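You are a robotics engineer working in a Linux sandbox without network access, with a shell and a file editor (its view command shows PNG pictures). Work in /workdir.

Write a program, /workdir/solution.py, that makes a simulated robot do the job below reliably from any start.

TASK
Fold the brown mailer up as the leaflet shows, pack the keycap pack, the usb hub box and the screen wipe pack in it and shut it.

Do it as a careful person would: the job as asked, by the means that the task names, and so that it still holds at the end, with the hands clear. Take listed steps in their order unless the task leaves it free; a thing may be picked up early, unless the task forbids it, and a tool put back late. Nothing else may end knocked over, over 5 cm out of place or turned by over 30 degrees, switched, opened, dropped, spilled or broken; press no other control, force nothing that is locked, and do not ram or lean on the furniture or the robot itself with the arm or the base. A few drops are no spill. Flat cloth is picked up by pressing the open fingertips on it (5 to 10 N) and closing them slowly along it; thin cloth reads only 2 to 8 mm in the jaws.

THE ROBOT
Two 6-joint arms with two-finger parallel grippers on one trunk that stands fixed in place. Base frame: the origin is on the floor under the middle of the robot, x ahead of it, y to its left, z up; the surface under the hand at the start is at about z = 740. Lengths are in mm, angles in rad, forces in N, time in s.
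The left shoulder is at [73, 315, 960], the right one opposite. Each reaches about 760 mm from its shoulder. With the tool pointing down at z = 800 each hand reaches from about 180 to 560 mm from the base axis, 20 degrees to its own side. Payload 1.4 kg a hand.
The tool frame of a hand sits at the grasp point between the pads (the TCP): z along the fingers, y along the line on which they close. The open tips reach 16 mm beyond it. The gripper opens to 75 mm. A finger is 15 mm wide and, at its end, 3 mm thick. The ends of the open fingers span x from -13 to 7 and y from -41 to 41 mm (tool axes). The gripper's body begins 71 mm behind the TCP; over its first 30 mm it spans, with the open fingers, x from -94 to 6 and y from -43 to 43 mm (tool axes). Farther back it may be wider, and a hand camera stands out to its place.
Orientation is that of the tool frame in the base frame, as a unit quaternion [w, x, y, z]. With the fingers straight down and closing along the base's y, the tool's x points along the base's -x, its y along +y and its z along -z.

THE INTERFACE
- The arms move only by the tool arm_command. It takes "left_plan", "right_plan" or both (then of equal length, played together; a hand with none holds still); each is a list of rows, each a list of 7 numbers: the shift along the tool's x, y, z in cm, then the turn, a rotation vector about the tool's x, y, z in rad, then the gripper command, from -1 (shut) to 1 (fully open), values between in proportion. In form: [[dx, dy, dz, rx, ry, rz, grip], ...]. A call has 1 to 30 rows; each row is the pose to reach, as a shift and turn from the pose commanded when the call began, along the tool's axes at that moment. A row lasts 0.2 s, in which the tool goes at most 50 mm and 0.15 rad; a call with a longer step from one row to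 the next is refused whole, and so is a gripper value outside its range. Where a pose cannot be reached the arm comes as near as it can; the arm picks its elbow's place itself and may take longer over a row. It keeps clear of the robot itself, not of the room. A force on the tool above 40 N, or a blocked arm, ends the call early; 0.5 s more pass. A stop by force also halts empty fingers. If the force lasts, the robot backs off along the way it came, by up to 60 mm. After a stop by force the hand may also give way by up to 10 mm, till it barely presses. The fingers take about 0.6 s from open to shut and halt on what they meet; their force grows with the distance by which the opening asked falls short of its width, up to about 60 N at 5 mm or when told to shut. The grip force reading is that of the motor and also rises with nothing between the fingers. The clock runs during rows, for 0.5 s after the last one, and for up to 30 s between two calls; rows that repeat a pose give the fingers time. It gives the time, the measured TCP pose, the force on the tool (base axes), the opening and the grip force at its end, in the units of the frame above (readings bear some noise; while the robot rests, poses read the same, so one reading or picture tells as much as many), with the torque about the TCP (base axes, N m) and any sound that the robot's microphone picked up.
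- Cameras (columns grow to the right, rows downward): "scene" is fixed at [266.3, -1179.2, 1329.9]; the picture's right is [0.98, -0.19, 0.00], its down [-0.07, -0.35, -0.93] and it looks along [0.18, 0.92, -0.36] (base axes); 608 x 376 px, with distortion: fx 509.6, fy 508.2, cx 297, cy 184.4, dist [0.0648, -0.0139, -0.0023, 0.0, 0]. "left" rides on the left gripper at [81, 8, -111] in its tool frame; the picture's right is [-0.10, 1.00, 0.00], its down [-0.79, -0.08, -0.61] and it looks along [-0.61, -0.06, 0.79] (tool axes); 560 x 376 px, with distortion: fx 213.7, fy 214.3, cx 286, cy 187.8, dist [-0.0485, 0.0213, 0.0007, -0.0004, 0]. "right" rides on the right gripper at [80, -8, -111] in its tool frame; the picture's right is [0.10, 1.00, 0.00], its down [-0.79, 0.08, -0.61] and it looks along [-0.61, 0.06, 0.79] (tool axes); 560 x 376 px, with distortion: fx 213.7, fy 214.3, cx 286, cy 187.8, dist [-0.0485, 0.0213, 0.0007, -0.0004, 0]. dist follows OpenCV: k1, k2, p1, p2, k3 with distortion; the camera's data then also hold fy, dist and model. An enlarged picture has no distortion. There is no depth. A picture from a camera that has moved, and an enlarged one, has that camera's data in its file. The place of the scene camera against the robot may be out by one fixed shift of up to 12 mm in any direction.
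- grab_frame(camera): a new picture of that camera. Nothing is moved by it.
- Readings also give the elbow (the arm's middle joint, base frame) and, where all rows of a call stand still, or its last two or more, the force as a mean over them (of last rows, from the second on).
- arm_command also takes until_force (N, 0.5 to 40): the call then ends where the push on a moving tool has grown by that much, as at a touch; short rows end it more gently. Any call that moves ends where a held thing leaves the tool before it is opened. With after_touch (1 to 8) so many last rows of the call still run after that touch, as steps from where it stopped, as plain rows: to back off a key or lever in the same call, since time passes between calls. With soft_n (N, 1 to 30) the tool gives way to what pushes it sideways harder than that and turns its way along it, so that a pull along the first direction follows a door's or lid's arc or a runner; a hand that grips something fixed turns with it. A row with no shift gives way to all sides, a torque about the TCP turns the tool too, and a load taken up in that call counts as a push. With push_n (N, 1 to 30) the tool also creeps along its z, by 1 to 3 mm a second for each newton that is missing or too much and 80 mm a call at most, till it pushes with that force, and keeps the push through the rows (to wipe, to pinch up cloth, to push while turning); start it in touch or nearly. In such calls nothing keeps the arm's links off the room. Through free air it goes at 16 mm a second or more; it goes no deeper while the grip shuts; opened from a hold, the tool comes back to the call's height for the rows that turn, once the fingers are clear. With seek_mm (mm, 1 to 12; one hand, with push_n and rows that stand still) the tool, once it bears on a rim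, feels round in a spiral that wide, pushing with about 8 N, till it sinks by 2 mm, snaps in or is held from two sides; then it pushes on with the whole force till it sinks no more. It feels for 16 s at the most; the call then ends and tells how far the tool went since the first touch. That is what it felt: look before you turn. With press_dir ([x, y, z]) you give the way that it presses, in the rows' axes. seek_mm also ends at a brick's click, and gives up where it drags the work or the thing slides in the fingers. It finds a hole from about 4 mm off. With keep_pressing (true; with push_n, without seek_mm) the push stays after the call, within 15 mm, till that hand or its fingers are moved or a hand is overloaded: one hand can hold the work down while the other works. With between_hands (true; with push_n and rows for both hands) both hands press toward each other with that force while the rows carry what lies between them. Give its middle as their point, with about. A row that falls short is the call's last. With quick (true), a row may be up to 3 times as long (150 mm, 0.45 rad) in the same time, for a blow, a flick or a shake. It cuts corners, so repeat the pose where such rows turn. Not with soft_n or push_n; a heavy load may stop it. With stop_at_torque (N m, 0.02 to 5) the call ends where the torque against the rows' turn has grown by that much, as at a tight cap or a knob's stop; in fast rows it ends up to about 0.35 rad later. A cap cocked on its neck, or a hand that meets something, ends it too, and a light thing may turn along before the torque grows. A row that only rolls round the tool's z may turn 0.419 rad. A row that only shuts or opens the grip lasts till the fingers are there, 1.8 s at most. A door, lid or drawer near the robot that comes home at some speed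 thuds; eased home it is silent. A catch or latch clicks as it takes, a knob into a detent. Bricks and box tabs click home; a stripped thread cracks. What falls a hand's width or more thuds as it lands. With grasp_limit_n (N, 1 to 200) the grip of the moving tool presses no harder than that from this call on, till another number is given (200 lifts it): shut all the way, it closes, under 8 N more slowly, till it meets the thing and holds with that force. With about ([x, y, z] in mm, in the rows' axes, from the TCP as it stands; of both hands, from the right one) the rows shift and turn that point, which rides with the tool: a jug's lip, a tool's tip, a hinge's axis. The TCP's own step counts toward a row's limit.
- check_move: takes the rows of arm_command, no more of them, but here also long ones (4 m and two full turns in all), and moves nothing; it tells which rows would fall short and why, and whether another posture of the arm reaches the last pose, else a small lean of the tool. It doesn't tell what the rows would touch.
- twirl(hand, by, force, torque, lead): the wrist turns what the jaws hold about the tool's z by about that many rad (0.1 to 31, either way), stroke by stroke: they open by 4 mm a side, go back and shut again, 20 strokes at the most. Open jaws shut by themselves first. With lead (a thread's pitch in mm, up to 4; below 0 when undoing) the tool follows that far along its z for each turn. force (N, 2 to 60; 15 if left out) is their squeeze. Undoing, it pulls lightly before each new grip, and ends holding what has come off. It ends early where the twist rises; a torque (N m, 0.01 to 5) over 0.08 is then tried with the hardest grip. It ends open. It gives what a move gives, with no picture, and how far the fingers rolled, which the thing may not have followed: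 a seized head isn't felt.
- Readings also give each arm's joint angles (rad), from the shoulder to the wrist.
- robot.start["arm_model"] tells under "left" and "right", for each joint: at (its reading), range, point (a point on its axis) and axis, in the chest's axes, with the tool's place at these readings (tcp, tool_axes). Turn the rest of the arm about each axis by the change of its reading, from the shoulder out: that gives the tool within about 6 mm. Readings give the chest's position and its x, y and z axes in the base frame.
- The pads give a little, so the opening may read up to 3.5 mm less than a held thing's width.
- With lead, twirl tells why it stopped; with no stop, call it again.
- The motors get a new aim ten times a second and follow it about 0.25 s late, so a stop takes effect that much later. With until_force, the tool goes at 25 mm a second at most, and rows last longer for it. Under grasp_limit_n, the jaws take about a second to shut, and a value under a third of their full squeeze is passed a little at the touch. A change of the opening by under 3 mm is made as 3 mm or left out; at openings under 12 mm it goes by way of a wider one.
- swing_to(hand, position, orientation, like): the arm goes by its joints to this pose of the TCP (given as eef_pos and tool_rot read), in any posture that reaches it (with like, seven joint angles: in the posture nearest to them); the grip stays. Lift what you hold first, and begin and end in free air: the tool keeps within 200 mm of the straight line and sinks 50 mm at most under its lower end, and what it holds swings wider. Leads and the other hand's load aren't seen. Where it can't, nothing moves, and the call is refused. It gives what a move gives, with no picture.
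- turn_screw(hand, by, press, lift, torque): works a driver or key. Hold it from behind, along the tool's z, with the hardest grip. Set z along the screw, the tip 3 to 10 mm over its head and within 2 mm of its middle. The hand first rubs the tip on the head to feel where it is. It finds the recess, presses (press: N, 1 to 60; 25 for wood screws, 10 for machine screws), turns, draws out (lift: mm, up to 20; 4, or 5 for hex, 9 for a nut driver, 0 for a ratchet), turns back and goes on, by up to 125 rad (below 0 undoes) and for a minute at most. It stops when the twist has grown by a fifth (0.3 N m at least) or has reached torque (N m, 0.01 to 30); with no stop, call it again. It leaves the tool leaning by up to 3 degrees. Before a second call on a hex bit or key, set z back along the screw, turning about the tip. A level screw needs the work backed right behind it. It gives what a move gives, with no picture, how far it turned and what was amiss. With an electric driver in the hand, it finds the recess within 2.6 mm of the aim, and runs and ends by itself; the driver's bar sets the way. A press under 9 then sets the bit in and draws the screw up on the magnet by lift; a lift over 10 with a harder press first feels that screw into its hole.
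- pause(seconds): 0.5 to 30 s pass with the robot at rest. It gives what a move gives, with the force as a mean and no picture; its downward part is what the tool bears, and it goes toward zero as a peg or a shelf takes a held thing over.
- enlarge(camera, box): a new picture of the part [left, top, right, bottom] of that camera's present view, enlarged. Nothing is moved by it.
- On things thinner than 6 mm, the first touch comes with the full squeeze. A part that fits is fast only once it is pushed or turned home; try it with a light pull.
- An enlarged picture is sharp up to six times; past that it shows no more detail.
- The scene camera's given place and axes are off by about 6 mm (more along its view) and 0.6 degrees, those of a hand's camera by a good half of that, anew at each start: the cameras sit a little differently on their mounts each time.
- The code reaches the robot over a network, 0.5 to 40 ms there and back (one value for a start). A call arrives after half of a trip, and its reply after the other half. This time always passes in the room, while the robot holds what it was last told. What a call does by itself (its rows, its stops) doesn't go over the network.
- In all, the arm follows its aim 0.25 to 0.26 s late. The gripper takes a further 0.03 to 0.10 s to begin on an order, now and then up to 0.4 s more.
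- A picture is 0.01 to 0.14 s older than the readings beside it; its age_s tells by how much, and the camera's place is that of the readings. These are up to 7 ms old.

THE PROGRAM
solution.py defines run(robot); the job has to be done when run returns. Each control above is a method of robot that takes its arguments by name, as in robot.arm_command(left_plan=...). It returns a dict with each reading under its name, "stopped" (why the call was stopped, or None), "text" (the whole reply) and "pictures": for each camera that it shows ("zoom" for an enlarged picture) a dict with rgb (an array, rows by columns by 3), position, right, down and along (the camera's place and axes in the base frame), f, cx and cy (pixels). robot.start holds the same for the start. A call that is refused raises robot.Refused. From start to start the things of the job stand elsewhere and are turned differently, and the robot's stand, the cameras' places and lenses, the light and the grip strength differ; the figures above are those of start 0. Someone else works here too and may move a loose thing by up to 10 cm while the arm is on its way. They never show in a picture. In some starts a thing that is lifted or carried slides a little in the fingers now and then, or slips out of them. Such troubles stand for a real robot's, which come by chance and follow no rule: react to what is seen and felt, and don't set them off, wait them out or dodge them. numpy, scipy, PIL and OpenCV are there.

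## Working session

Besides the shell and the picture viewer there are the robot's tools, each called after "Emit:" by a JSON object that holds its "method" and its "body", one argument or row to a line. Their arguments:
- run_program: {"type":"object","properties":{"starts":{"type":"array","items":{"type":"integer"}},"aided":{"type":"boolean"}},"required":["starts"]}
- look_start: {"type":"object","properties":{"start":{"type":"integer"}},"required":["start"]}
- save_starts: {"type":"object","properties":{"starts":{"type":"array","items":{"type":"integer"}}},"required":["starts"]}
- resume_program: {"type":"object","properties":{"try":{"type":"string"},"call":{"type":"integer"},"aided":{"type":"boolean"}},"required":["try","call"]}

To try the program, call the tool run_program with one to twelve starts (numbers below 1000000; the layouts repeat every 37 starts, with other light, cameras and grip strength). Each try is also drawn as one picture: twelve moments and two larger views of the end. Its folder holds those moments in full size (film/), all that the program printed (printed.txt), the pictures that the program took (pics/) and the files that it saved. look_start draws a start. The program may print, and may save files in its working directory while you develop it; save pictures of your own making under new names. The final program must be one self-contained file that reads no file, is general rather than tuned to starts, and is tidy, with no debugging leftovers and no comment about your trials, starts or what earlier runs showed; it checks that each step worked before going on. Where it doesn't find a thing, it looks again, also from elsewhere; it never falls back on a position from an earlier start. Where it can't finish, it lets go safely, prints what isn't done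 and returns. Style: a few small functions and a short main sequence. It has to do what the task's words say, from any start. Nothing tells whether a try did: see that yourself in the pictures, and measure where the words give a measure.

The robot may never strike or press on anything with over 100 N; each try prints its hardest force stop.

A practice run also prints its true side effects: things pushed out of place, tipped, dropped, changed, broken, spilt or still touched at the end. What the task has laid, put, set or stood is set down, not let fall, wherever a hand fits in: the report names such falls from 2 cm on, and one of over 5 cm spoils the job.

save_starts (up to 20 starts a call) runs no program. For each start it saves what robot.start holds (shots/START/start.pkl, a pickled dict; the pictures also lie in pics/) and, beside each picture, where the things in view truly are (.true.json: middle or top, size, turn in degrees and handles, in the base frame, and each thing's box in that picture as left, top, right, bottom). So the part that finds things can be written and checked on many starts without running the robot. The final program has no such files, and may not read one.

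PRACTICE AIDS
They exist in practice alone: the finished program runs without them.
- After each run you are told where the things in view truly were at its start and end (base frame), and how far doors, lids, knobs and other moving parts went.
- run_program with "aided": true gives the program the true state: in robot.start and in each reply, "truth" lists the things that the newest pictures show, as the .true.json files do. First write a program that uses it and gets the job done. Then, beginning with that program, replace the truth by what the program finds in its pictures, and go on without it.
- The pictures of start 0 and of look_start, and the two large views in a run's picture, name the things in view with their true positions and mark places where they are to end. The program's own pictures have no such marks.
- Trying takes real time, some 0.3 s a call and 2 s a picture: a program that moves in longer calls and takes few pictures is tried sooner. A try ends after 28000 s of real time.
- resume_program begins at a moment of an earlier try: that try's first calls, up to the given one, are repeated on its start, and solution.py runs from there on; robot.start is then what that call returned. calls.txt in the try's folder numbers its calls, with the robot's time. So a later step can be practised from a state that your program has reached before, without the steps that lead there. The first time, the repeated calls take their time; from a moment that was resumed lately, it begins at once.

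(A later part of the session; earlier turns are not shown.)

```bash
cd /workdir && cat x0.py && cat x5.py && cat xa.py
```

```text
def truepose(b):
    T=S.T;m=T['brown mailer'];an=[np.radians(m['yaw']+90)]
    for k,o in(('front wall',90),('back wall',-90),('left outer wall',0),('right outer wall',180)):
        if k in S.fresh and 'fake' not in T[k]: an+=[np.arctan2(T[k]['axis'][1],T[k]['axis'][0])-np.radians(o)]*2
    b.mailer=Mailer(*m['centre'][:2],np.degrees(np.angle(np.exp(2j*np.array(an)).sum())/2),b.mailer and b.mailer.folds)
def begin(b):
    truepose(b)
    for s,a in b.arms.items(): a.mount=fit_mount(S.start['pictures'][a.name],*chain(s,a.q)[:2],a.width)
    for i,(p,an) in enumerate([((-60,190,170),(45,15,0)),((0,230,110),(90,25,0)),((-90,130,90),(0,15,15)),((20,150,70),(110,10,-10))]):
        b.go_together({s:[b.at(s,p,an,75)] for s in(1,-1)},step=40)
        for s in(1,-1): b.calibrate(s,(12,8,5,3,3) if i else (24,24,16,10,6,3,3))
    S.mark('cal')
def front(b):
    at=b.at;s=-1;H=(90,35,14)
    def P(A,R,T,out=0,ov=0,first=False):
        lam=-7+.3*A if first else np.interp(A,[10,100,140],[-10,-10,-18]);mu=max(lam,A-90)
        p=folded('front',(-119-out,42,0),A)-ov*np.array([sin(mu),0,cos(mu)])
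        return at(s,p,(90,np.interp(A,[20,90],[25,38]),lam),36,(R*cos(A)+T*sin(A),0,-R*sin(A)+T*cos(A)),-1)
    b.go(s,at(s,(-110,120,70),(90,28,0),40),step=30);S.st('','right')
    b.go(-s,at(-s,(20,10,30),H,0),step=30);b.go(-s,at(-s,(20,10,6),H,0),at(-s,(20,10,6),H,0,(0,0,-22)),at(-s,(20,10,6),H,0,(-4,0,-22)))
    b.go(s,P(0,0,0,9,-25,1),step=30)
    b.go(s,P(0,0,0,9,0,1),P(0,0,-2,9,0,1),P(0,2,-2,0,0,1),P(0,8,-2,0,0,1),step=5);S.st('in')
    for A,T in((2,1),(8,2),(15,3),(25,3),(35,3),(45,3),(55,3)): b.go(s,P(A,9,T,0,0,1),step=4);S.st(f'up{A}')
    b.go(s,P(55,0,3,0,0,1),P(55,0,0,10,0,1),step=4);S.st('rel');r=S.T['front wall']['now']
    if r<8: raise Trouble('no lift')
    ov=min(12,62*sin(r)-3)
    b.go(s,P(r+15,0,0,12,0),P(r,0,0,10,ov),step=10)
    for top,dwell in((125,0),(125,15),(138,15),(146,15),(152,15)):
        R=lambda A:np.interp(A,[20,60,100],[7,2,0]);T=lambda A:np.interp(A,[20,125,150],[4,3.5,7])
        b.go(s,P(r,0,0,0,ov),P(r,R(r),0,0,ov),P(r,R(r),1,0,ov),step=5)
        for k,A in enumerate(np.linspace(r+10,top,6)):
            b.go(s,P(A,R(A),T(A),0,ov),step=5)
            if not dwell or k==5: S.st(f'A{A:.0f}')
        if S.T['front wall']['now']<100 and 'DRY' not in globals(): raise Trouble('lost')
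        if dwell: b.wait(dwell);S.st('dwelt',[-20,0,30,90] if top>140 else None)
        b.go(s,*[P(A,0,1,0,ov) for A in np.linspace(top,.6*top,6)],P(.46*top,0,0,2,ov),step=6)
        S.st(f'rel');r=S.T['front wall']['now']
        if r>85: break
    b.mailer.folds['front']=r
    b.go(s,P(r-10,0,0,30,ov));b.go(s,at(s,(-20,120,100),(90,35,-10)),step=25);S.mark('front')
def back(b):
    at=b.at;s=1;H=(90,30,-5)
    b.go(s,at(s,(20,10,6),(90,35,14)),at(s,(20,10,30),(90,35,14)));b.go(s,at(s,(120,130,80),(62,36,4),70),step=30);S.st('look','scene');truepose(b)
    b.go(-s,at(-s,(0,40,40),H,0),step=30);b.go(-s,at(-s,(0,40,6),H,0),at(-s,(0,40,6),H,0,(0,0,-18)))
    def L(A,R,T,out=0,up=0): return at(s,folded(('wing',1),(216.3+out,100+.37*out,up),min(A/3,6),min(A*.65,12),A),(62,36,4-.5*A),70,(-R*.93*cos(A*1.3)-T*sin(A),-R*.37,-R*.93*sin(A*1.3)+T*cos(A)),1)
    b.go(s,L(0,0,0,10,25),step=30)
    b.go(s,L(0,0,0,10),L(0,0,-2,10),L(0,2,-2),L(0,5,-1),step=6);S.st('in','right')
    for a in([1,3,10],[20],[30],[40],[45],[50],[55]): b.go(s,*[L(A,5,1) for A in a],step=6);S.st(f'up{a[-1]}')
    b.go(s,L(55,0,1),L(55,0,0,14),step=6);S.st('lift');r=S.T['back wall']['now']
    def P(A,bend=1,R=None,out=0,ov=16):
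        I=lambda *v:np.interp(A,[10,40,80,100,125,155],v)
        lam=I(-2,8,20,15,5,5);mu=max(lam,A+7*bend-90);a=A+4*bend
        R=I(5,3,1.5,1.5,1,0) if R is None else R;T=I(1.5,1.5,1.2,1.2,1.8,4.5)*bend
        p=folded(('wing',1),(216.3+out,100+.37*out,0),4*bend,7*bend,A)+ov*np.array([sin(mu),0,-cos(mu)])
        k=I(0,0,0,0,1,1);p=p*(1-k)+k*folded('lid',(152,79,-2),7,A)
        return at(s,p,(I(62,65,85,95,107,107),I(36,36,42,48,56,56),-lam),70,(-R*cos(a)-T*sin(a),-R*I(.37,.2,0,0,0,0),-R*sin(a)+T*cos(a)),1)
    ov=min(16,70*sin(r)-4)
    b.go(s,P(r+15,0,0,14,ov),P(r,0,0,14,ov),step=20)
    b.go(s,P(r,0,0,0,ov),P(r,0,None,0,ov),P(r,0,None,0,ov),*[P(A,ov=ov) for A in np.linspace(r+10,82,6)],step=8);S.st('up82')
    if S.T['back wall']['now']<70 and 'DRY' not in globals(): raise Trouble('lost')
    b.go(s,P(70,.6),P(55,.2,0),P(40,0,0),P(36,0,0,5));S.st('rest');r=S.T['back wall']['now']
    b.go(-s,at(-s,(0,40,20),H),step=6);H=(90,35,0)
    b.go(-s,at(-s,(0,178,30),H,70),step=25);b.go(-s,at(-s,(0,178,6),H,70),at(-s,(0,178,6),H,70,(0,0,-20)));S.st('hold','right')
    for top,dwell in((125,0),(125,15),(138,15),(146,15),(152,15)):
        b.go(s,P(r,0,0),*[P(A) for A in np.linspace(r+15,top,12)],step=10)
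        S.st(f'top{top}')
        if dwell: b.wait(dwell);S.st('dwelt')
        b.go(s,*[P(A) for A in np.linspace(top,95,6)],P(.5*top,0,0,5),step=10)
        S.st('rel');r=S.T['back wall']['now']
        if r>85: break
    b.mailer.folds['back']=r
    b.go(s,P(r-8,0,0,35));S.st('later',[20,0,90,150]);S.mark('back')
def test(b):
    if 'DRY' in globals(): S.T['front wall']['now']=S.T['back wall']['now']=14
    front(b);back(b)
def now(n,s=0): return S.T[{0:'',1:'left ',-1:'right '}[s]+n]['now']
def cam(s): return 'left' if s>0 else 'right'
def park(b,s): b.go(s,b.at(s,(-40,190,110),(70,25,0),b.arms[s].aim.width),step=30)
def hold(b,s):
    a=b.at(s,(-56.5,55,45),(90,35,0),0)
    b.go(s,a.but((0,0,45),30),step=30);b.go(s,a.but(width=30),a,a,a,a.but(push=(0,0,-18)),step=10)
def unhold(b,s):
    a=b.arms[s].aim;b.go(s,a.but(),a.but(width=30),a.but(width=30),a.but((0,0,45),30),step=10);park(b,s)
def ear(b,s,sg,top=143,e0=-30):
    an=(11,50,41) if sg>0 else (90,50,0);n='back ear' if sg>0 else 'front ear'
    def E(e,T=1.5,d=42,z=38,off=5): return b.at(s,(sg*(57.5-d*sin(e)+off*cos(e)),90+d*cos(e)+off*sin(e),z),an,0,(-sg*T*cos(e),-T*sin(e),0))
    b.go(s,*[E(e,0,75,50) for e in np.linspace(50,e0,3)],step=30)
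    b.go(s,E(e0,0),*[E(e) for e in np.linspace(e0+15,top,10)],step=8);S.st(n);b.wait(10)
    b.go(s,*[E(e,.5) for e in(125,105,85)],E(60,0),E(50,0,75,50),step=10);S.st('rel');b.mailer.folds[n,s]=85
def nudge(b,s):
    an=(90,55,0);b.go(s,b.at(s,(20,165,130),an),b.at(s,(112,165,125),an),step=30)
    b.go(s,b.at(s,(112,120,125),an),b.at(s,(48,120,130),an),b.at(s,(75,120,130),an),b.at(s,(75,165,130),an),step=12);S.st('nudge')
def wall(b,s):
    at=b.at;z=4.5
    def L(A,R=0,T=0,r=63.4,up=0): return at(s,(-5,160+r*cos(A),z+up+r*sin(A)),(0,30,8+A/3),50,(0,-R*cos(A)-T*sin(A),T*cos(A)-R*sin(A)),1)
    b.go(s,L(0,r=74,up=25),step=30)
    b.go(s,L(0,r=71),L(0,0,-2,71),step=6);S.st('down');z+=(b.arms[s].tip()-b.arms[s].aim.tip)[2]
    b.go(s,L(0,0,-1,71),L(0,2,-1),L(0,4,-1),L(0,4,-1),L(0,4,0),step=6);S.st('in')
    b.go(s,L(8,4,1),L(20,4,1),L(35,4,1.5),L(50,4,1.8),L(60,4,1.8),step=4);S.st('lifted',cam(s));b.wait(3)
    b.go(s,L(45,2,1),L(35,0,0),L(30,0,0,78),step=5);S.st('rest',cam(s)+'!')
    o,t=now('outer wall',s),now('wall top',s)+now('inner wall',s)
    if 'DRY' in globals(): o,t=2,20
    ov=min(18,folded(('inner',1),(0,224.5,0),0,t,o)[2]-5)
    def H(A,R=1,T=1,out=0):
        mu=max(90-27,A+t);e=folded(('inner',1),(-5,224.5,0),0,t,A)+[0,out,0]
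        return at(s,e-ov*np.array([0,cos(mu),sin(mu)])+[0,3,0],(0,35,38),0,(0,-R*cos(A)-T*sin(A),T*cos(A)-R*sin(A)))
    b.go(s,H(o+10,0,0,22),H(o,0,0,15),step=15);b.go(s,H(o,0,0),H(o,1,0),step=5);S.st('hook')
    for A in(15,30,45): b.go(s,H(A),step=6);S.st(f'H{A}')
    def P(v,z,roll,w,f,fv=0,fz=0,pitch=40,u=5): return at(s,(u,v,z),(0,pitch,roll),w,(0,fv,fz),f)
    for v,z,r,w,fv,fz in((120,92,30,75,-1,0),(80,100,20,75,-1,-.5),(55,90,18,75,-1,-1.5),(42,68,15,75,0,-2),(46,45,8,54,1,-1.5),(50,25,3,48,1,0),(58,13,0,40,0,0)):
        b.go(s,P(v,z,r,w,-1,fv,fz,u=np.interp(z,[25,88],[12,5])),step=6);S.st(f'P{v}')
    def Q(z,w,f=0): return at(s,(16,89.8-max(0,w-10)/4,z),(0,44,0),w).but(push=(0,0,-f),up=63)
    b.go(s,P(70,13,0,27,-1,u=12),P(80,14,0,16,-1,u=12),Q(22,16),step=4);S.st('squeeze')
    for w in(11,10.2,9.5):
        t=b.go(s,*[Q(22,w)]*4,*[Q(15,w,f) for f in(0,3,6,9,12,15,18,18)],Q(16,w,8),Q(22,w),*[Q(22,16)]*2,step=3);S.st('press')
        if 'click' in t: break
    b.go(s,Q(21,30),Q(40,30));S.st('done')
    for k in('outer','top','inner','front ear','back ear'): b.mailer.folds[k,s]=90
def grip(b,s):
    a=b.at(s,(0,89.8,38),(0,35,0),0);b.go(s,a.but(width=30),a,a,a,a.but(push=(0,0,-15)))
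def ungrip(b,s):
    a=b.arms[s].aim;b.go(s,a.but(),a.but(width=30),a.but(width=30),a.but((-20,0,50),30),step=10);park(b,s)
def tuck(b,s,top=120):
    B=89
    def K(T,w=0,v=58,L=None):
        L=np.interp(T,[0,30,top],[2,0,74-top]) if L is None else L
        return b.at(s,folded('tuck',(229.5+18,v,1.5),T,L,B),(90,65,0,T+L+B-90),w)
    b.go(s,b.at(s,(0,150,170),(90,60,0),40),K(0,40,110),step=30);b.go(s,K(0,40),K(0),K(0),K(0));S.st('pinch')
    b.go(s,*[K(t) for t in np.linspace(10,top,12)]);b.wait(5);S.st('dwelt')
    b.go(s,*[K(t) for t in np.linspace(top,.57*top,5)],K(.57*top,L=0),K(.57*top,L=-8),K(.57*top,30,L=-8),K(.57*top,30,L=-8),K(.57*top,30,120,L=-8));S.st('rel',[20,0,120,130]);b.mailer.folds.update(tuck=.55*top,lid=-15 if 'DRY' in globals() else now('lid'))
def wing(b,s,gap=19):
    B=90;L=b.mailer.folds['lid'];an=(88,60,0,L-2)
    def W(e,T=0,d=43): return b.at(s,folded(('wing',1),(119.6+42,82.3+d,-2.5),e,L+2*T*cos(e),B),an,50,(-T*cos(e),-T*sin(e),0),-1)
    def C(w): return b.at(s,folded('lid',(119.6+42,50,0),L,B),an,w,finger=1)
    b.go(s,b.at(s,(80,165,170),an,50),W(-20,0,75),step=30);b.go(s,W(-25),W(-15));S.st('behind')
    E=(5,25,45,65,85,105,125);follow(b,s,[W(e,min(3,e/5)) for e in E],[f'e{e}' for e in E])
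    b.go(s,C(35),C(25),C(gap),C(gap),step=6);S.st('squeeze');b.wait(10)
    b.go(s,C(25),C(35),W(125,1),W(105,.5),W(80),W(60,0,60),step=8);S.st('rel');b.mailer.folds['wing',s]=92
    b.go(s,b.at(s,(30,170,125),an,50),step=20);S.st('out',cam(s))
def settle(b,s,aim,n=2):
    a=aim
    for _ in range(n):
        e=aim.tip-b.arms[s].tip()
        if abs(e).max()<1.5: break
        a=a.but(e);b.go(s,a)
    return a.tip-aim.tip
def pack(b,s,name,v,lean,z0=7,z1=10):
    t=S.T[name];c=np.array([*t['centre'][:2],TABLE]);W=t['size'][1];arm=b.arms[s]
    def plan():
        for pitch in(30,36,42,24,48):
            o=[Aim(c+[0,0,z0],about_z(t['yaw']+f)@attitude(s,0,pitch,0),75) for f in(0,180)]
            o=[a for a in o if arm.reaches(a,a.but((0,0,60)))]
            if o: return max(o,key=lambda a:joint_room(arm.joints(a))),pitch
        raise Trouble('far')
    g,pitch=plan();S.P(name,pitch)
    b.go(s,g.but((0,0,60)),step=30);S.st('over',cam(s)+'!');b.go(s,g.but((0,0,20)),g);settle(b,s,g);S.st('down');g=arm.aim
    b.go(s,*[g.but(width=0)]*7,grasp_limit_n=15);S.st('grip')
    an=(0,min(pitch,36),-lean);P=lambda z,w=0,k=0:b.at(s,np.array([4,v,z])-k*attitude(1,*an)[:,2],an,w)
    b.go(s,g.but((0,0,60),0),b.at(s,(-50,190,130),(0,an[1],0)),step=20);S.st('carry',cam(s)+'!')
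    z1+=W/2*sin(lean)
    b.go(s,P(z1+25,0,85),P(z1+25,0,45),step=15);S.st('above',cam(s)+'!');b.go(s,P(z1+8,0,15),P(z1+3));e=settle(b,s,P(z1+3));b.go(s,P(z1).but(e));S.st('in',cam(s)+'!')
    b.go(s,*[P(z1,W+6).but(e)]*3,P(z1,W+6,30).but(e),P(z1+10,W+6,100),grasp_limit_n=200);S.st('out',cam(s)+'!')
    if 'DRY' not in globals(): S.P(name,b.mailer.local(np.array(S.T[name]['centre'])),S.T[name]['yaw']-b.mailer.turn,S.T[name].get('tilt'))
    park(b,s)

def follow(b,s,aims,tags,gain=.7,most=15):
    e=np.zeros(3)
    for a,t in zip(aims,tags):
        b.go(s,a.but(e,push=a.push),step=6);S.st(t+f'{b.mailer.axes.T@e}');e=np.clip(e+gain*(a.tip-b.arms[s].tip()),-most,most)
    return e
def shut(b,s):
    at=b.at;a=at(-s,(-10,91.5,70),(0,20,33));b.go(-s,a.but((0,0,25)),step=25);b.go(-s,a.but((0,0,4)));e=settle(b,-s,a.but((0,0,4)));b.go(-s,a.but(e),a.but(e,push=(0,0,-6)),a.but(e,push=(0,0,-14)));S.st('hold',cam(-s))
    L0,T0=(-15,60) if 'DRY' in globals() else (now('lid'),now('tuck flap'))
    def K(L,T,N=0,F=0,off=0,r=38):
        A=L+T;return at(s,folded('tuck',(229.5+r,15,-off),T,L,91)+[0,0,3.5*cos(max(0,L-25))],(90,30,0,max(0,L-25)),46,(-N*cos(A)-F*cos(L),0,-F*sin(L)-N*sin(A)),-1)
    b.go(s,at(s,(0,170,225),(90,30,0),46),K(L0,T0,off=25),step=30);b.go(s,K(L0,T0,off=5,r=42));S.st('over')
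    P=[(L0,T0,1,0,0,42),(L0+8,T0+15,3,-.8,0,41),(5,90,3.3,0,0,40),(16,93,3.3,.5),(27,96,3.3,.8),(38,102,3.3,1.4),(49,108,3.3,1.9),(57,109,3.3,1.9),(63,109,3,1.9),(69,106,2.5,1.9)]
    e=follow(b,s,[K(*p) for p in P],[f'K{p[0]:.0f},{p[1]:.0f}' for p in P],most=10);S.st('in',[0,0,80,100])
    def D(L,tilt,f=0,w=50): return at(s,folded('lid',(119.6+76,15,0),L,91)+[0,0,3.5],(90,30,0,tilt),w,(0,0,-f),1)
    for p in((70,35,2),(78,15,3),(87,-3,3)): b.go(s,D(*p),step=4);S.st('down')
    a=at(s,(-30,15,69),(90,30,0),20);b.go(s,b.arms[s].aim.but((0,0,25)),a.but((0,0,30)));S.st('free',[0,0,80,100])
    b.go(s,a,a.but(push=(0,0,-5)),step=6);b.wait(8);S.st('pressed');b.go(s,a,a.but((0,0,40)),step=4);b.wait(20);S.st('free')
```

```bash
cd /workdir && cat dev.py && cat dry.py && cat go.sh mk.sh && cat o.py && cat lay.py && cat ld.py && ls runs | tail -60
```

```text
# ---- development harness
import pickle, base64, traceback, time
np.set_printoptions(precision=1,suppress=True,linewidth=200)
SHORT={'front wall':'F','back wall':'B','lid':'Lid','tuck flap':'T','left front ear':'lfe','right front ear':'rfe','left back ear':'lbe','right back ear':'rbe','left outer wall':'lo','right outer wall':'ro','left wall top':'lt','right wall top':'rt','left inner wall':'li','right inner wall':'ri','left lid wing':'lw','right lid wing':'rw'}
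class Spy:
    def __init__(s,r):
        s.r=r;s.start=r.start;s.Refused=r.Refused;s.n=0;s.f=open('out.txt','w');s.T={};s.fresh=set();s.log=[];s.marks={};s.tag='';s.kw={};s.body=None;s.last=r.start
        s.seen(r.start)
        if 'scene' in r.start.get('pictures',{}): s.scene={k:v for k,v in r.start['pictures']['scene'].items() if k!='rgb'}
    def seen(s,r):
        if r.get('truth'):
            d={t['name'].replace('brown mailer ',''):t for t in r['truth']};s.T.update(d);s.fresh=set(d)
            for w,sg in(('back',1),('front',-1)):
                for sd,k in((1,'left'),(-1,'right')):
                    if w+' wall' not in d and f'{k} {w} ear' in d:
                        a=np.array(d[f'{k} {w} ear']['axis'])*sd;s.T[w+' wall']=dict(s.T.get(w+' wall',{}),now=np.degrees(np.arctan2(a[2]*sg,np.hypot(*a[:2])*np.sign(a[0]))),fake=1);s.fresh.add(w+' wall')
    def P(s,*a): print(*a,file=s.f,flush=True)
    def __getattr__(s,name):
        def call(**kw):
            r=getattr(s.r,name)(**kw);s.n+=1;s.seen(r);s.kw=kw
            if 't' in r: s.last=r
            if r.get('stopped'): s.P('STOPPED',s.n,r['stopped'])
            for l in r['text'].split('\n'):
                if name=='arm_command' and l.strip() and not l.startswith(('t:','left_','right_','left joints','right joints','chest','stopped','truth')): s.P('   !',s.n,l[:300])
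            for k,p in (r.get('pictures') or {}).items():
                if name in('grab_frame','enlarge'): s.log.append(dict(n=s.n,tag=s.tag,cam=kw['camera'],pic=p,truth={k:s.T[k] for k in s.fresh},state=s.state()))
            return r
        return call
    def state(s): return pickle.dumps({k:v for k,v in s.body.__dict__.items() if k!='robot'}) if s.body else None
    def mark(s,name): s.marks[name]=dict(n=s.n,state=s.state(),scene=s.scene,T=s.T);s.P(f'== mark {name} call {s.n} t={s.last["t"]:.0f}')
    def zoom(s,P,half,tag=''):
        c=s.scene;d=np.array(P)-c['position'];z=d@c['along'];s.tag=tag
        x=c['cx']+c['f']*(d@c['right'])/z;y=c['cy']+c['f']*(d@c['down'])/z;h=c['f']*half/z
        s.enlarge(camera='scene',box=[int(v) for v in(max(0,x-1.6*h),max(0,y-h),min(608,x+1.6*h),min(376,y+h))]);s.tag=''
    def new(s,k,v):
        old=s.__dict__.setdefault('old',{});r='' if old.get(k)==v else v;old[k]=v;return r
    def snap(s,cam,tag): s.tag=tag;s.grab_frame(camera=cam);s.tag=''
    def st(s,tag='',pic=None):
        b=s.body;m=b.mailer
        if isinstance(pic,str): s.snap(pic.rstrip('!'),tag if pic[-1]=='!' else '')
        elif pic is not None: s.zoom(m.world(pic[:3]),pic[3],tag)
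        o=f"{tag} #{s.n} "+' '.join(s.new(a.name,f"{a.name[0].upper()}{m.local(a.tip()).round().astype(int)}e{(m.axes.T@(a.tip()-a.aim.tip)).round().astype(int)}w{a.width:.0f}"+(f"f{s.last[a.name+'_contact_force'][2]:.0f}" if a.name+'_plan' in s.kw and s.last[a.name+'_contact_force'][2]>8 else '')) for a in b.arms.values())
        if 'brown mailer' in s.fresh: t=s.T['brown mailer'];o+=s.new('M',f" M{m.local(np.array(t['centre'])).round().astype(int)}{(t['yaw']+180-m.turn)%180-90:.0f}/{t.get('tilt')}")
        o+=' '+' '.join(s.new(k,f"{SHORT.get(k,k)}={round(s.T[k]['now'])}") for k in sorted(s.fresh) if abs(s.T[k].get('now',0))>1.6 or k in s.__dict__.get('old',{}))
        s.P(' '.join(o.split()).replace('[ ','['));s.marks[str(s.n)]=dict(n=s.n,state=s.state(),scene=s.scene,T=dict(s.T))
import sys,types
class Unp(pickle.Unpickler):
    def find_class(s,m,n): return globals()[n] if not m.startswith(('numpy','builtins','copyreg')) and n in globals() else super().find_class(m,n)
def loads(b):
    import io;return Unp(io.BytesIO(b)).load()
_m=types.ModuleType('sol');sys.modules['sol']=_m
for _k,_v in list(globals().items()):
    if isinstance(_v,type) and _v.__module__==Spy.__module__ and _v is not Spy: setattr(_m,_k,_v);_v.__module__='sol'
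def run(robot):
    global S
    S=Spy(robot)
    try:
        if 'STATE' in globals():
            d=pickle.loads(base64.b64decode(STATE));b=Job.__new__(Job);b.__dict__.update(loads(d['state']));b.robot=S;S.n=d['n'];S.scene=d['scene'];S.T={**d['T'],**S.T}
        else: b=Job(S)
        for a in b.arms.values(): a.__dict__.setdefault('sent',a.command)
        S.body=b;test(b)
    except Exception: S.P(''.join(traceback.format_exc().splitlines(True)[-14:]));S.st('fail',[0,0,80,200])
    finally: pickle.dump(dict(log=S.log,marks=S.marks),open('log.pkl','wb'))
import sys,inspect
exec(open('ld.py').read());exec(compile(open(sys.argv[1]).read(),'x','exec'))
d=runlog(sys.argv[2])['marks'][sys.argv[3]];b=Job.__new__(Job);b.__dict__.update(loads(d['state']))
[a.__dict__.setdefault('sent',a.command) for a in b.arms.values()]
rows={1:[],-1:[]};adv=Arm.advance
def advance(s,aim):
    r=adv(s,aim);rows[s.side].append((s.wanted,aim));return r
Arm.advance=advance
def panel_gap(Z,m):
    R,t=m.frames();best=(99,'','')
    for k,X in Z.items():
        if k=='finger': X=X[np.tile(_F[:,2]<-12,2)]
        for i,(n,pn) in enumerate(PANELS.items()):
            L=(X[:,:3]-t[i])@R[i];O=np.float32(pn[3]);near=(abs(L[:,2])<X[:,3]+8)&(L[:,:2]>O.min(0)-45).all(1)&(L[:,:2]<O.max(0)+45).all(1)
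            for l,r in zip(L[near],X[near,3]):
                g=np.hypot(max(0,-cv2.pointPolygonTest(O,(l[0],l[1]),True)),l[2])-r-1.5
                if g<best[0]: best=(round(g),k,n)
    return best
SEEN=set()
class Fake:
    T=d["T"];fresh=set();n=0;last=dict(text='',t=0)
    def reading(s):
        r=dict(text='',stopped=None)
        for a in b.arms.values():
            p,R=chain(a.side,a.wanted)[:2];q=Rotation.from_matrix(R).as_quat();r.update({a.name+'_eef_pos':p,a.name+'_tool_rot':[q[3],*q[:3]],a.name+'_width':a.aim.width})
        return r
    def arm_command(s,**k):
        n=max(map(len,rows.values()));W={}
        def bad(k,v,*x):
            if k not in W or v<W[k][0]: W[k]=(round(float(v),2),*x)
        for i in sorted(set(range(0,n,max(1,n//6)))|{n-1}):
            Z={}
            for sd,a in b.arms.items():
                q,aim=rows[sd][i] if rows[sd] else (a.wanted,a.aim);Z[sd]=spheres(sd,solve_joints(sd,aim.tip-TIP*aim.axes[:,2],aim.axes),aim.width)
                if not rows[sd]: continue
                if joint_room(q)<.1: bad('room%d'%sd,joint_room(q),q.round(2).tolist())
                for nm,X in Z[sd].items():
                    z=(X[:,2]-X[:,3]).min()-740
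                    if nm!='finger' and z<22: bad('table',z,sd,nm)
                    g=(np.hypot(np.clip(X[:,0]-130,0,None),np.clip(abs(X[:,2]-870)-22,0,None))-X[:,3]).min()
                    if nm!='upper' and g<15: bad('platform',g,sd,nm)
                g=panel_gap(Z[sd],b.mailer)
                if g[0]<4 and not(g[1]=='finger' and 'ear' in str(g[2])) and not(g[2]=='front' and aim.width<35 and g[1]=='finger'): bad('panel',*g,sd,i)
            g=gap(Z[1],Z[-1])
            if g[0]<20: bad('arms',*g,i)
        ln=[f.lineno for f in inspect.stack() if f.filename=='x' or f.function not in('arm_command','go','go_together','<module>')][:2]
        if W and str(ln) not in SEEN: SEEN.add(str(ln));print(ln,n,W)
        rows[1].clear();rows[-1].clear();return s.reading()
    def pause(s,**k): return s.reading()
    def __getattr__(s,n): return lambda *a,**k:None
S=b.robot=Fake();truepose=lambda b:None
if len(sys.argv)>4:
    old=b.mailer;b.mailer=Mailer(*map(float,sys.argv[4:7]),old.folds)
    for a in b.arms.values(): a.aim=Aim(b.mailer.world(old.local(a.aim.tip)),b.mailer.axes@old.axes.T@a.aim.axes,a.aim.width);a.wanted=a.joints(a.aim)
DRY=True;test(b)
cat x0.py xa.py $1 > x.py; python3 dry.py x.py $2 $3; sh mk.sh x.py $2 $3
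cat src/core.py src/see.py src/job.py dev.py $1 > solution.py
if [ -n "$2" ]; then python3 -c "
import pickle,base64,glob,sys
f=glob.glob('runs/$2*/log.pkl')[0];d=pickle.load(open(f,'rb'))['marks']['$3'];print(f,d['n'],file=sys.stderr)
print('STATE=',base64.b64encode(pickle.dumps(d)))" >> solution.py; fi
python3 -c "import ast;ast.parse(open('solution.py').read())"
import sys,glob,pickle,os
from mont import mont
from PIL import Image
a=sys.argv[1:];run=sorted(glob.glob('runs/*'))[-1]
if a and a[0][0]!='[': run=glob.glob(f'runs/{a.pop(0)}*')[0]
if not a or a[-1]!='q': print(open(run+'/out.txt').read())
L=pickle.load(open(run+'/log.pkl','rb'))['log'];fs=[];os.makedirs('/tmp/p',exist_ok=True);al=[]
for l in L:
    f=f"/tmp/p/{l['n']}_{l['cam']}_{l['tag'].replace('/','-')}.png";Image.fromarray(l['pic']['rgb']).save(f);al.append((l['n'],f))
    if l['tag']: fs.append(f)
if a and a[0][0]=='[': fs=eval('fs'+a[0]) if ':' in a[0] else [f for n,f in al if n in eval(a[0])]
print(run,len(fs))
if fs: mont(fs,'v/m.png',cols=2 if len(fs) in(2,4) else 3 if len(fs)<=9 else 4,scale=.75 if len(fs)<=9 else .65)
from ld import *
import json
def truth(s):
    T={}
    for c in['scene','left','right']:
        for t in json.load(open(f'shots/{s}/pics/000_{c}.true.json'))['things']: T[t['name']]=t
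    return T
def start(s): return pickle.load(open(f'shots/{s}/start.pkl','rb'))
if __name__=='__main__':
  for s in range(37):
    T=truth(s);m=T['brown mailer'];o=f"{s:2} M{m['centre'][0]:.0f},{m['centre'][1]:.0f},{m['yaw']+90:.0f}"
    for n,sd in(('keycap pack',1),('usb hub box',1),('screen wipe pack',-1)):
        if n not in T: o+=' | ?';continue
        t=T[n];c=np.array([*t['centre'][:2],747]);ok=[]
        for pitch in range(0,70,5):
            for f in(0,180):
                R=about_z(t['yaw']+f)@attitude(sd,0,pitch,0)
                if all(joint_room(solve_joints(sd,c+[0,0,h]-16*R[:,2],R))>.1 for h in(0,40)): ok.append(pitch)
        o+=f" | {c[0]:.0f},{c[1]:.0f} "+(f"{min(ok)}-{max(ok)}" if ok else 'NONE')
    print(o)
exec(''.join(open(f).read() for f in('src/core.py','src/see.py','src/job.py','dev.py','shape.py')))
import glob
from PIL import Image
def runlog(r): return pickle.load(open(glob.glob(f'runs/{r}*/log.pkl')[0],'rb'))
def bright(rgb): return (255*np.clip(rgb*1.5/255,0,1)**.8).astype('uint8')
003_start12
004_start14
005_start14
006_start9
007_start14
007_start28
008_start14
009_start14
010_start14
011_start14
012_start14
013_start14
014_start14
015_start14
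016_start14
016_start2
016_start36
017_start14
018_start14
019_start14
020_start14
021_start14
022_start14
023_start14
024_start14
025_start14
026_start14
027_start14
028_start14
029_start14
030_start14
031_start14
032_start14
033_start14
034_start14
035_start14
036_start14
037_start14
038_start14
039_start14
040_start14
041_start14
042_start14
043_start14
044_start14
045_start14
046_start14
047_start14
048_start14
049_start14
050_start14
051_start14
052_start14
053_start14
054_start14
055_start14
```

```bash
cd /workdir && cat vis0.py && cat shape.py && cat opt.py && cat x8.py
```

```text
from lib0 import *
def camR(p): 
    M=np.array([p['right'],p['down'],p['along']]).T
    u,_,vt=np.linalg.svd(M);return u@vt
def Kof(p): return np.array([[p['f'],0,p['cx']],[0,p.get('fy',p['f']),p['cy']],[0,0,1.]])
def proj(p,X,pos=None,R=None):
    pos=p['position'] if pos is None else pos;R=camR(p) if R is None else R
    d=(np.asarray(X,float)-pos)@R;x=d[...,0]/d[...,2];y=d[...,1]/d[...,2]
    if 'dist' in p:
        k1,k2,p1,p2,k3=p['dist'];r=x*x+y*y;g=1+k1*r+k2*r*r+k3*r**3
        x,y=x*g+2*p1*x*y+p2*(r+2*x*x),y*g+p1*(r+2*y*y)+2*p2*x*y
    return np.stack([p['cx']+p['f']*x,p['cy']+p.get('fy',p['f'])*y],-1)
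from scipy.optimize import least_squares
from scipy.ndimage import map_coordinates
HALF=np.array([(-108,0),(-111.2,7.7),(-119,11.5),(-119,90),(-116.7,91),(-115.3,117),(-101.2,141.8),(-63,141.8),(-59.5,138),(-57,138),(-57.7,156.3),(-53.8,156.3),(-50.5,223.2),(-41,223.4),(-39,225.5),(-21,225.5),(-19,223.4),
 (19,223.4),(21,225.5),(39,225.5),(41,223.4),(50.5,223.2),(53.8,156.3),(57.7,156.3),(57,138),(59.5,138),(63,141.8),(101.2,141.8),(115.3,117),(116.5,91),(124.5,87.8),(127.9,99.8),(136.2,111.3),(152.2,125.1),(168.9,135.3),(203.2,135.3),(222.9,82),(229.5,82.3),(229.5,77.7),(265.7,76.6),(275,73.6),(282.2,66.6),(285.8,56.5)],float)
def outline(H=HALF): return np.vstack([H,H[:0:-1]*[1,-1]])
def samples(step=3,H=HALF,cut=1.5):
    O=outline(H);I=[];T=[]
    for i in range(len(O)):
        l=np.linalg.norm(O[(i+1)%len(O)]-O[i])
        if l<7: continue
        for t in np.linspace(cut,l-cut,max(2,int(l/step))): I.append(i);T.append(t/l)
    return np.array(I),np.array(T)
def pts(I,T,H=HALF,z=3.):
    O=outline(H);a=O[I];b=O[(I+1)%len(O)];P=a+(b-a)*T[:,None];d=(b-a)/np.linalg.norm(b-a,axis=1)[:,None]
    return np.c_[P,np.full(len(P),z)],np.c_[d,0*T],np.c_[-d[:,1],d[:,0],0*T]
def brown(rgb):
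    f=cv2.GaussianBlur(rgb.astype(np.float32),(0,0),.7);return f[...,0]-f[...,2],f.mean(2)
def edges(p,B,Y,P,D,N,pos,R,k):
    x=proj(p,P,pos,R);t=proj(p,P+D*.5,pos,R)-x;t/=np.linalg.norm(t,axis=1)[:,None];n=np.c_[-t[:,1],t[:,0]]
    n*=np.sign(((proj(p,P+N*.5,pos,R)-x)*n).sum(1))[:,None]
    s=np.arange(-k-1,k+1.01,.25);X=x[:,None]+s[None,:,None]*n[:,None]
    v=map_coordinates(B,[X[...,1],X[...,0]],order=1,mode='nearest');g=v[:,:-8]-v[:,8:];s=s[4:-4]
    j=g.argmax(1);gm=g.max(1);w=np.clip(g-.6*gm[:,None],0,None)*(abs(s[None]-s[j][:,None])<2)+1e-9;off=(w*s).sum(1)/w.sum(1)
    e=x+off[:,None]*n;h,wd=B.shape;sc=p['f']/214
    o=e+6*sc*n;i=e-3*sc*n
    yo=map_coordinates(Y,[o[:,1],o[:,0]],order=1,mode='nearest');yi=map_coordinates(Y,[i[:,1],i[:,0]],order=1,mode='nearest')
    ok=(gm>6)&(abs(off)<k-.3)&(x[:,0]>4)&(x[:,0]<wd-5)&(x[:,1]>4)&(x[:,1]<h-5)&(yo>.8*yi)&(((P-pos)@R)[:,2]>20)
    return e,n,ok
def fitpose(p,pos,R,ks=(24,24,16,10,6,3,3),H=HALF):
    B,Y=brown(p['rgb']);I,T=samples();P,D,N=pts(I,T,H)
    for k in ks:
        k=k*max(1,p['f']/400)
        e,n,ok=edges(p,B,Y,P,D,N,pos,R,k)
        f=lambda x:np.r_[((proj(p,P[ok],pos+x[:3],rv(x[3:]/200)@R)-e[ok])*n[ok]).sum(1),x*.01*k]
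        r=least_squares(f,np.zeros(6),loss='cauchy',f_scale=k/8)
        pos=pos+r.x[:3];R=rv(r.x[3:]/200)@R
    res=r.fun[:-6];good=abs(res)<1.2*max(1,p['f']/400)
    return pos,R,good.sum(),ok.sum(),res[good].std(),(I[ok],T[ok],e[ok],n[ok])
def truth_of(s):
    import json
    T={}
    for c in ['scene','left','right']:
        for t in json.load(open(f'shots/{s}/pics/000_{c}.true.json'))['things']: T[t['name']]=t
    return T
REF={'brown mailer':(0,0),'front wall':(-87.8,0),'back wall':(88.1,0),'left inner wall':(0,194.1),'left wall top':(0,160),'left outer wall':(0,125),'left front ear':(-86.7,115),'left back ear':(86.6,115),'left lid wing':(174.6,105.5)}
for k in list(REF):
    if 'left' in k: REF[k.replace('left','right')]=(REF[k][0],-REF[k][1])
def true_frame(T):
    A=[];B=[]
    for n,t in T.items():
        k=n.replace('brown mailer ','')
        if k in REF: A.append(REF[k]);B.append(t['centre'][:2])
    A=np.array(A)@[1,1j];B=np.array(B)@[1,1j];a=np.angle(((B-B.mean())*np.conj(A-A.mean())).sum());c=B.mean()-A.mean()*np.exp(1j*a)
    return np.array([c.real,c.imag,740]),rz(a)
FINGER=np.array([(-30,1.2,-11),(-7,.3,16),(6,.2,16.9),(6,3.3,18.3),(6,8.2,-9.5),(6,25.5,-51)],float)
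def finger_pts(width,F=FINGER):
    P=[];D=[];S=[]
    for sg in(1,-1):
        G=(F+[0,width/2,0])*[1,sg,1]
        for i,T in enumerate([np.linspace(.1,.8,6),np.linspace(.15,.7,5),[.4,.5,.6,.5,.5],np.linspace(.15,.85,8),np.linspace(.1,.7,10)]):
            for t in T: P.append(G[i]+(G[i+1]-G[i])*t);D.append((G[i+1]-G[i])/np.linalg.norm(G[i+1]-G[i]));S.append(sg)
    return np.array(P),np.array(D),np.array(S)
def fit_fingers(p,cp,cR,width,F=FINGER):
    Y=cv2.GaussianBlur(p['rgb'].astype(np.float32).mean(2),(0,0),.6);P,D,S=finger_pts(width,F);x=np.zeros(6);sc=p['f']/214
    for k in(10,6,3,2):
        k*=sc;pos=cp+x[:3];R=rv(x[3:])@cR
        u=proj(p,P,pos,R);t=proj(p,P+D*.2,pos,R)-u;t/=np.linalg.norm(t,axis=1)[:,None];n=np.c_[t[:,1],-t[:,0]]*S[:,None]
        s=np.arange(-k-1,k+1.01,.25);X=u[:,None]+s[None,:,None]*n[:,None]
        v=map_coordinates(Y,[X[...,1],X[...,0]],order=1,mode='nearest');g=(v[:,8:]-v[:,:-8]);s=s[4:-4]
        j=(g/(v[:,:-8]+10)).argmax(1);gm=g[np.arange(len(j)),j];w=np.clip(g-.5*gm[:,None],0,None)*(abs(s[None]-s[j][:,None])<2.5)+1e-9
        e=u+((w*s).sum(1)/w.sum(1))[:,None]*n;ok=gm>6
        f=lambda x:np.r_[((proj(p,P[ok],cp+x[:3],rv(x[3:])@cR)-e[ok])*n[ok]).sum(1)/sc,x[:3]/3*.3,x[3:]/.007*.3]
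        r=least_squares(f,x,loss='cauchy',f_scale=max(.5,k/sc/5),x_scale=[1,1,1,.003,.003,.003]);x=r.x
    return cp+x[:3],rv(x[3:])@cR,r.fun[:-6],(ok,e,n)
def _grid(lo,hi,d=12): return np.stack(np.meshgrid(*[np.linspace(a,b,int(abs(b-a)/d)+2) for a,b in zip(lo,hi)]),-1).reshape(-1,3)
_F=np.array([(x,y,z) for z in np.linspace(16,-62,14) for x in np.linspace(np.interp(-z,[-16,28,51,62],[-7,-45,-90,-90]),6,int(3+(16-z)/9)) for y in(0,np.interp(-z,[-16,10,51],[3,8,25])*(1 if x>-20 else .5))])
_RAIL=_grid((-92,-46,-88),(4,46,-68))
def spheres(side,q,w):
    p,R,P,A=chain(side,q);T=lambda X,r:np.c_[p+X@R.T,np.full(len(X),r)];L=lambda a,b,r,n=8:np.c_[np.linspace(a,b,n),np.full(n,r)]
    f=_F+[0,w/2,0];d=unit(P[3]-P[2]);up=np.cross(d,A[2]);k=P[2]+60*(up*.971+d*.238)+45*d
    return dict(finger=T(np.vstack([f,f*[1,-1,1]]),0),rail=T(_RAIL,2),motor=L(P[4],P[4]+50*R[:,2],33,4),knob=L(P[4]+45*A[4],P[4]+75*A[4],35,3),wrist=np.vstack([L(P[3],P[4],33,4),L(P[3]-15*A[3],P[3]+15*A[3],33,2)]),
      cam=np.vstack([T(np.linspace([-15,0,-115],[81,8*side,-120],8),7),T(np.array([[90,8*side,-122.]]),19)]),fore=np.vstack([L(k,P[3],30,10),L(P[2],k,38,3)]),upper=L(P[1],P[2],40,10))
def gap(A,B):
    from scipy.spatial.distance import cdist
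    return min(((cdist(a[:,:3],b[:,:3])-a[:,3:]-b[:,3]).min(),i,j) for i,a in A.items() for j,b in B.items() if 'upper' not in(i,j))
from ld import *
from scipy.optimize import minimize
from scipy.spatial.distance import cdist
DT=[]
for n,pn in PANELS.items():
    im=np.full((700,700),255,np.uint8);cv2.fillPoly(im,[np.int32(np.round(pn[3]))[:,::-1]+[350,250]],0);DT.append(cv2.distanceTransform(im,cv2.DIST_L2,5))
DT=np.array(DT);NAMES=list(PANELS)
import ld
FD=np.tile(16-ld._F[:,2],2)
def pgap(X,fr):
    R,t=fr;L=np.einsum('pnj,pjk->pnk',X[None,:,:3]-t[:,None],R)
    i=np.clip(L[...,0].round().astype(int)+250,0,699);j=np.clip(L[...,1].round().astype(int)+350,0,699)
    return np.hypot(DT[np.arange(len(DT))[:,None],i,j],L[...,2])-X[:,3]-1.5
def F(**k):
    d=dict.fromkeys(PANELS,0.);M=dict(fe='front ear',be='back ear',o='outer',t='top',i='inner',w='wing')
    for n,a in k.items():
        if n in PANELS: d[n]=a
        elif n in M: d[M[n],1]=d[M[n],-1]=a
        else: d[M[n[1:]],1 if n[0]=='l' else -1]=a
    return d
def margins(m,fr,hands,skip=20):
    out=[];Z={}
    for s,(pt,an,w,*fg) in hands.items():
        R=m.axes@attitude(s,*an);p=m.world(np.array(pt)*[1,s,1])-TIP*R[:,2]-sum(fg)*s*w/2*R[:,1];q=solve_joints(s,p,R)
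        out.append((joint_room(q)*100-5,f'room{s}j{np.argmin(np.r_[np.minimum(q-LOWER,UPPER-q),q[2]+1.1])}'));Z[s]=z=spheres(s,q,w)
        for k,X in z.items():
            if k=='upper': continue
            sc=1
            if k=='finger': X=X[FD>skip];sc=np.maximum(1,70/FD[FD>skip])
            g=pgap(X,fr)*sc;out.append((g.min(),f'{k}{s}-{NAMES[g.min(1).argmin()]}'))
            out.append((((X[:,2]-X[:,3]-740)*sc).min()-5,f'{k}{s}-table'))
            out.append(((np.hypot(np.clip(X[:,0]-130,0,None),np.clip(abs(X[:,2]-870)-22,0,None))-X[:,3]).min()-8,f'{k}{s}-platform'))
    if len(Z)==2:
        A,B=(np.vstack([X[::3] if k in('finger','rail') else X for k,X in z.items() if k!='upper']) for z in Z.values());out.append(((cdist(A[:,:3],B[:,:3])-A[:,3:]-B[:,3]).min()-12,'arms'))
    return out
CANON=[(360,10,3),(385,-10,-3)]
def best(frames,x0,bounds=None,poses=CANON,cap=25,pull=.02,tries=2,skip=20):
    """frames(x)->[(folds,{side:(pt,angles,width)})]"""
    x0=np.array(x0,float);MS=[[(m,m.frames()) for m in(Mailer(*p,f) for p in poses)] for f,_ in frames(x0)]
    def allm(x): return [(g,f'{i}:{n}') for i,(ms,(_,h)) in enumerate(zip(MS,frames(x))) for m,fr in ms for g,n in margins(m,fr,h,skip)]
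    def res(x): return np.r_[np.clip(cap-np.array([g for g,_ in allm(x)]),0,None)**1.5,(x-x0)*pull*10]
    bounds=np.array(bounds or [(v-90,v+90) for v in x0],float).T;bounds[1]+=1e-3;r=None;rng=np.random.default_rng(0)
    for t in range(tries):
        s=np.clip(x0+rng.normal(0,15,len(x0))*(t>0),*bounds)
        f=least_squares(lambda y:res(y-1000),s+1000,bounds=bounds+1000,diff_step=1e-3,max_nfev=25,x_scale=10.)
        if r is None or f.cost<r.cost: r=f
    x=(r.x-1000).round() if tries else x0;w={}
    for g,n in sorted(allm(x)): w.setdefault(n,round(g))
    print(x.astype(int).tolist(),list(w.items())[:6]);return x
def onback(A,r,v,off=5): return (56.5+r*cos(A)+off*sin(A),v,1.5+r*sin(A)-off*cos(A))
def onfront(A,r,v,off=5): return (-56.5-r*cos(A)-off*sin(A),v,1.5+r*sin(A)-off*cos(A))
def test(b): shut(b,1)
```

View /workdir/start0/pics/000_scene.png

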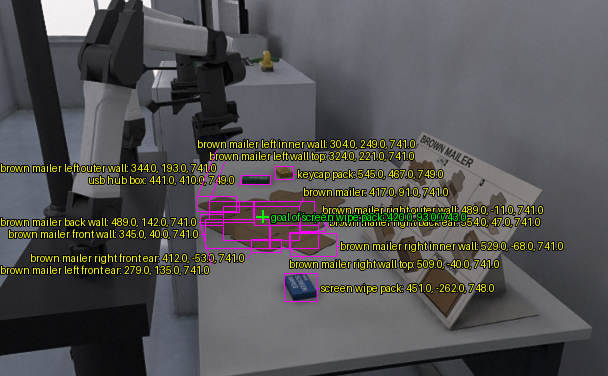

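```bash
cd /workdir && python3 lay.py && python3 -c "
from PIL import Image
im=Image.open('v/tab.png');print(im.size)" && cat shots/14/pics/000_scene.true.json | head -c 1500
```

```text
 0 M417,91,35 | 545,467 0-65 | 441,410 0-65 | 451,-262 0-45
 1 M352,75,-23 | 330,350 0-50 | 564,232 10-65 | 311,-206 0-50
 2 M394,-67,0 | 548,165 5-65 | 361,228 0-60 | 433,-435 0-65
 3 M285,-14,-8 | 581,126 20-65 | 545,299 0-50 | 439,-396 0-65
 4 M369,91,-23 | 344,385 0-50 | 434,449 0-65 | 433,-243 0-65
 5 M318,34,14 | 299,450 0-65 | 481,305 0-65 | 330,-261 0-40
 6 M407,160,-1 | 463,480 0-65 | 563,423 0-25 | 529,-239 0-65
 7 M435,86,19 | 426,543 0-65 | 528,454 5-65 | 348,-188 0-55
 8 M329,48,11 | 270,400 0-55 | 512,308 0-65 | 261,-370 0-35
 9 M347,-132,21 | 342,213 0-65 | 554,131 10-65 | 299,-442 0-45
10 M384,-7,26 | 316,349 0-50 | 592,289 15-65 | 345,-249 0-50
11 M367,120,-26 | 573,384 0-65 | 390,382 0-60 | 540,-187 5-65
12 M264,27,1 | 340,427 0-65 | 489,207 0-65 | 330,-285 0-45
13 M252,142,-18 | 276,456 0-65 | 453,468 0-65 | 282,-236 0-40
14 M391,-1,5 | 450,319 0-65 | 552,203 5-65 | 459,-332 0-65
15 M367,189,-12 | 327,544 0-65 | 267,378 0-30 | 357,-328 0-55
16 M339,23,-32 | 425,435 0-65 | 249,349 0-50 | 273,-367 0-45
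17 M300,-132,20 | 249,213 0-65 | 436,147 0-50 | 332,-454 0-55
18 M319,189,-32 | 248,448 0-45 | 339,442 0-65 | 420,-283 0-65
19 M456,152,20 | 347,487 0-65 | 501,441 0-65 | 380,-176 0-55
20 M407,30,-22 | 674,283 NONE | 539,389 0-65 | 472,-356 0-65
21 M394,-56,-13 | 418,252 0-65 | 517,360 0-65 | 378,-433 0-55
22 M364,-45,-36 | 312,177 0-45 | 451,283 0-65 | 393,-349 0-65
23 M244,30,-2 | 443,276 0-60 | 230,393 0-25 | 319,-311 0-60
24 M408,74,33 | 245,457 0-55 | 414,381 0-60 | 265,-221 0-55
25 M339,-49,-28 | 276,275 0-30 | 533,168 0-65 | 351,-462 0-65
26 M299,115,-2 | 310,457 0-65 | 478,419 0-65 | 400,-356 0-65
27 M443,89,18 | 496,443 0-65 | 599,349 NONE | 429,-260 0-65
28 M452,23,7 | 581,314 0-40 | 397,313 0-65 | 483,-351 0-65
29 M474,-75,38 | 514,391 0-65 | 442,264 0-65 | 421,-374 0-65
30 M451,-116,22 | 369,294 0-65 | 550,187 0-50 | 390,-384 0-55
31 M413,28,-14 | 355,322 0-65 | 489,380 0-65 | 314,-271 0-45
32 M426,-71,22 | 303,219 0-50 | 566,328 0-65 | 400,-458 0-65
33 M302,63,-14 | 471,281 0-65 | 298,453 0-65 | 274,-289 0-30
34 M484,17,28 | 434,484 0-65 | 556,374 10-65 | 499,-349 0-65
35 M470,-18,7 | 504,336 0-60 | 655,256 30-65 | 420,-410 0-60
36 M399,17,9 | 319,364 0-40 | 352,497 0-55 | 378,-368 0-55
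(1800, 1400)
{"time_s": 0.0, "things": [{"name": "brown mailer", "centre": [391.0, -1.0, 741.0], "size": [186.0, 113.0, 3.0], "yaw": -85.0, "tilt": 0, "foot_top_z": [740.0, 743.0], "box": [154, 220, 250, 261]}, {"name": "keycap pack", "centre": [450.0, 319.0, 749.0], "size": [70.0, 45.0, 18.0], "yaw": -15.0, "tilt": 0, "foot_top_z": [740.0, 758.0], "box": [144, 188, 175, 202]}, {"name": "brown mailer inside", "top": [395.0, -1.0, 743.0], "size": [142.0, 86.0], "yaw": -85.0}, {"name": "usb hub box", "centre": [552.0, 203.0, 749.0], "size": [90.0, 40.0, 18.0], "yaw": -135.0, "tilt": 0, "foot_top_z": [740.0, 758.0], "box": [204, 189, 227, 206]}, {"name": "screen wipe pack", "centre": [459.0, -332.0, 748.0], "size": [75.0, 50.0, 16.0], "yaw": -82.0, "tilt": 0, "foot_top_z": [740.0, 756.0], "box": [308, 267, 360, 298]}, {"name": "brown mailer right front ear", "centre": [314.0, -123.0, 741.0], "handles": [[320.0, -142.0, 741.0]], "moves": "turns", "axis": [-1.0, -0.08, 0.0], "pivot": [310.0, -98.0, 741.0], "now": -0.0, "shut_open": [90.0, 0.0], "box": [176, 259, 218, 276]}, {"name": "brown mailer right outer wall", "centre": [402.0, -126.0, 741.0], "moves": "turns", "axis": [-1.0, -0.08, 0.0], "pivot": [399.0, -94.0, 741.0], "now": -0.0, "shut_open": [90.0, 0.0], "box": [205, 243, 272, 271]}, {"name": "brown mailer front wall", "centre": [304.0, -9.0, 741.0], "moves": "turns", "axis": [-0.08, 1.0, 0.0], "pivot": [335.0, -6.0, 741.0], "now": -0.0, "shut_open": [90.0, 0.0], "box": [128, 233, 204
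```

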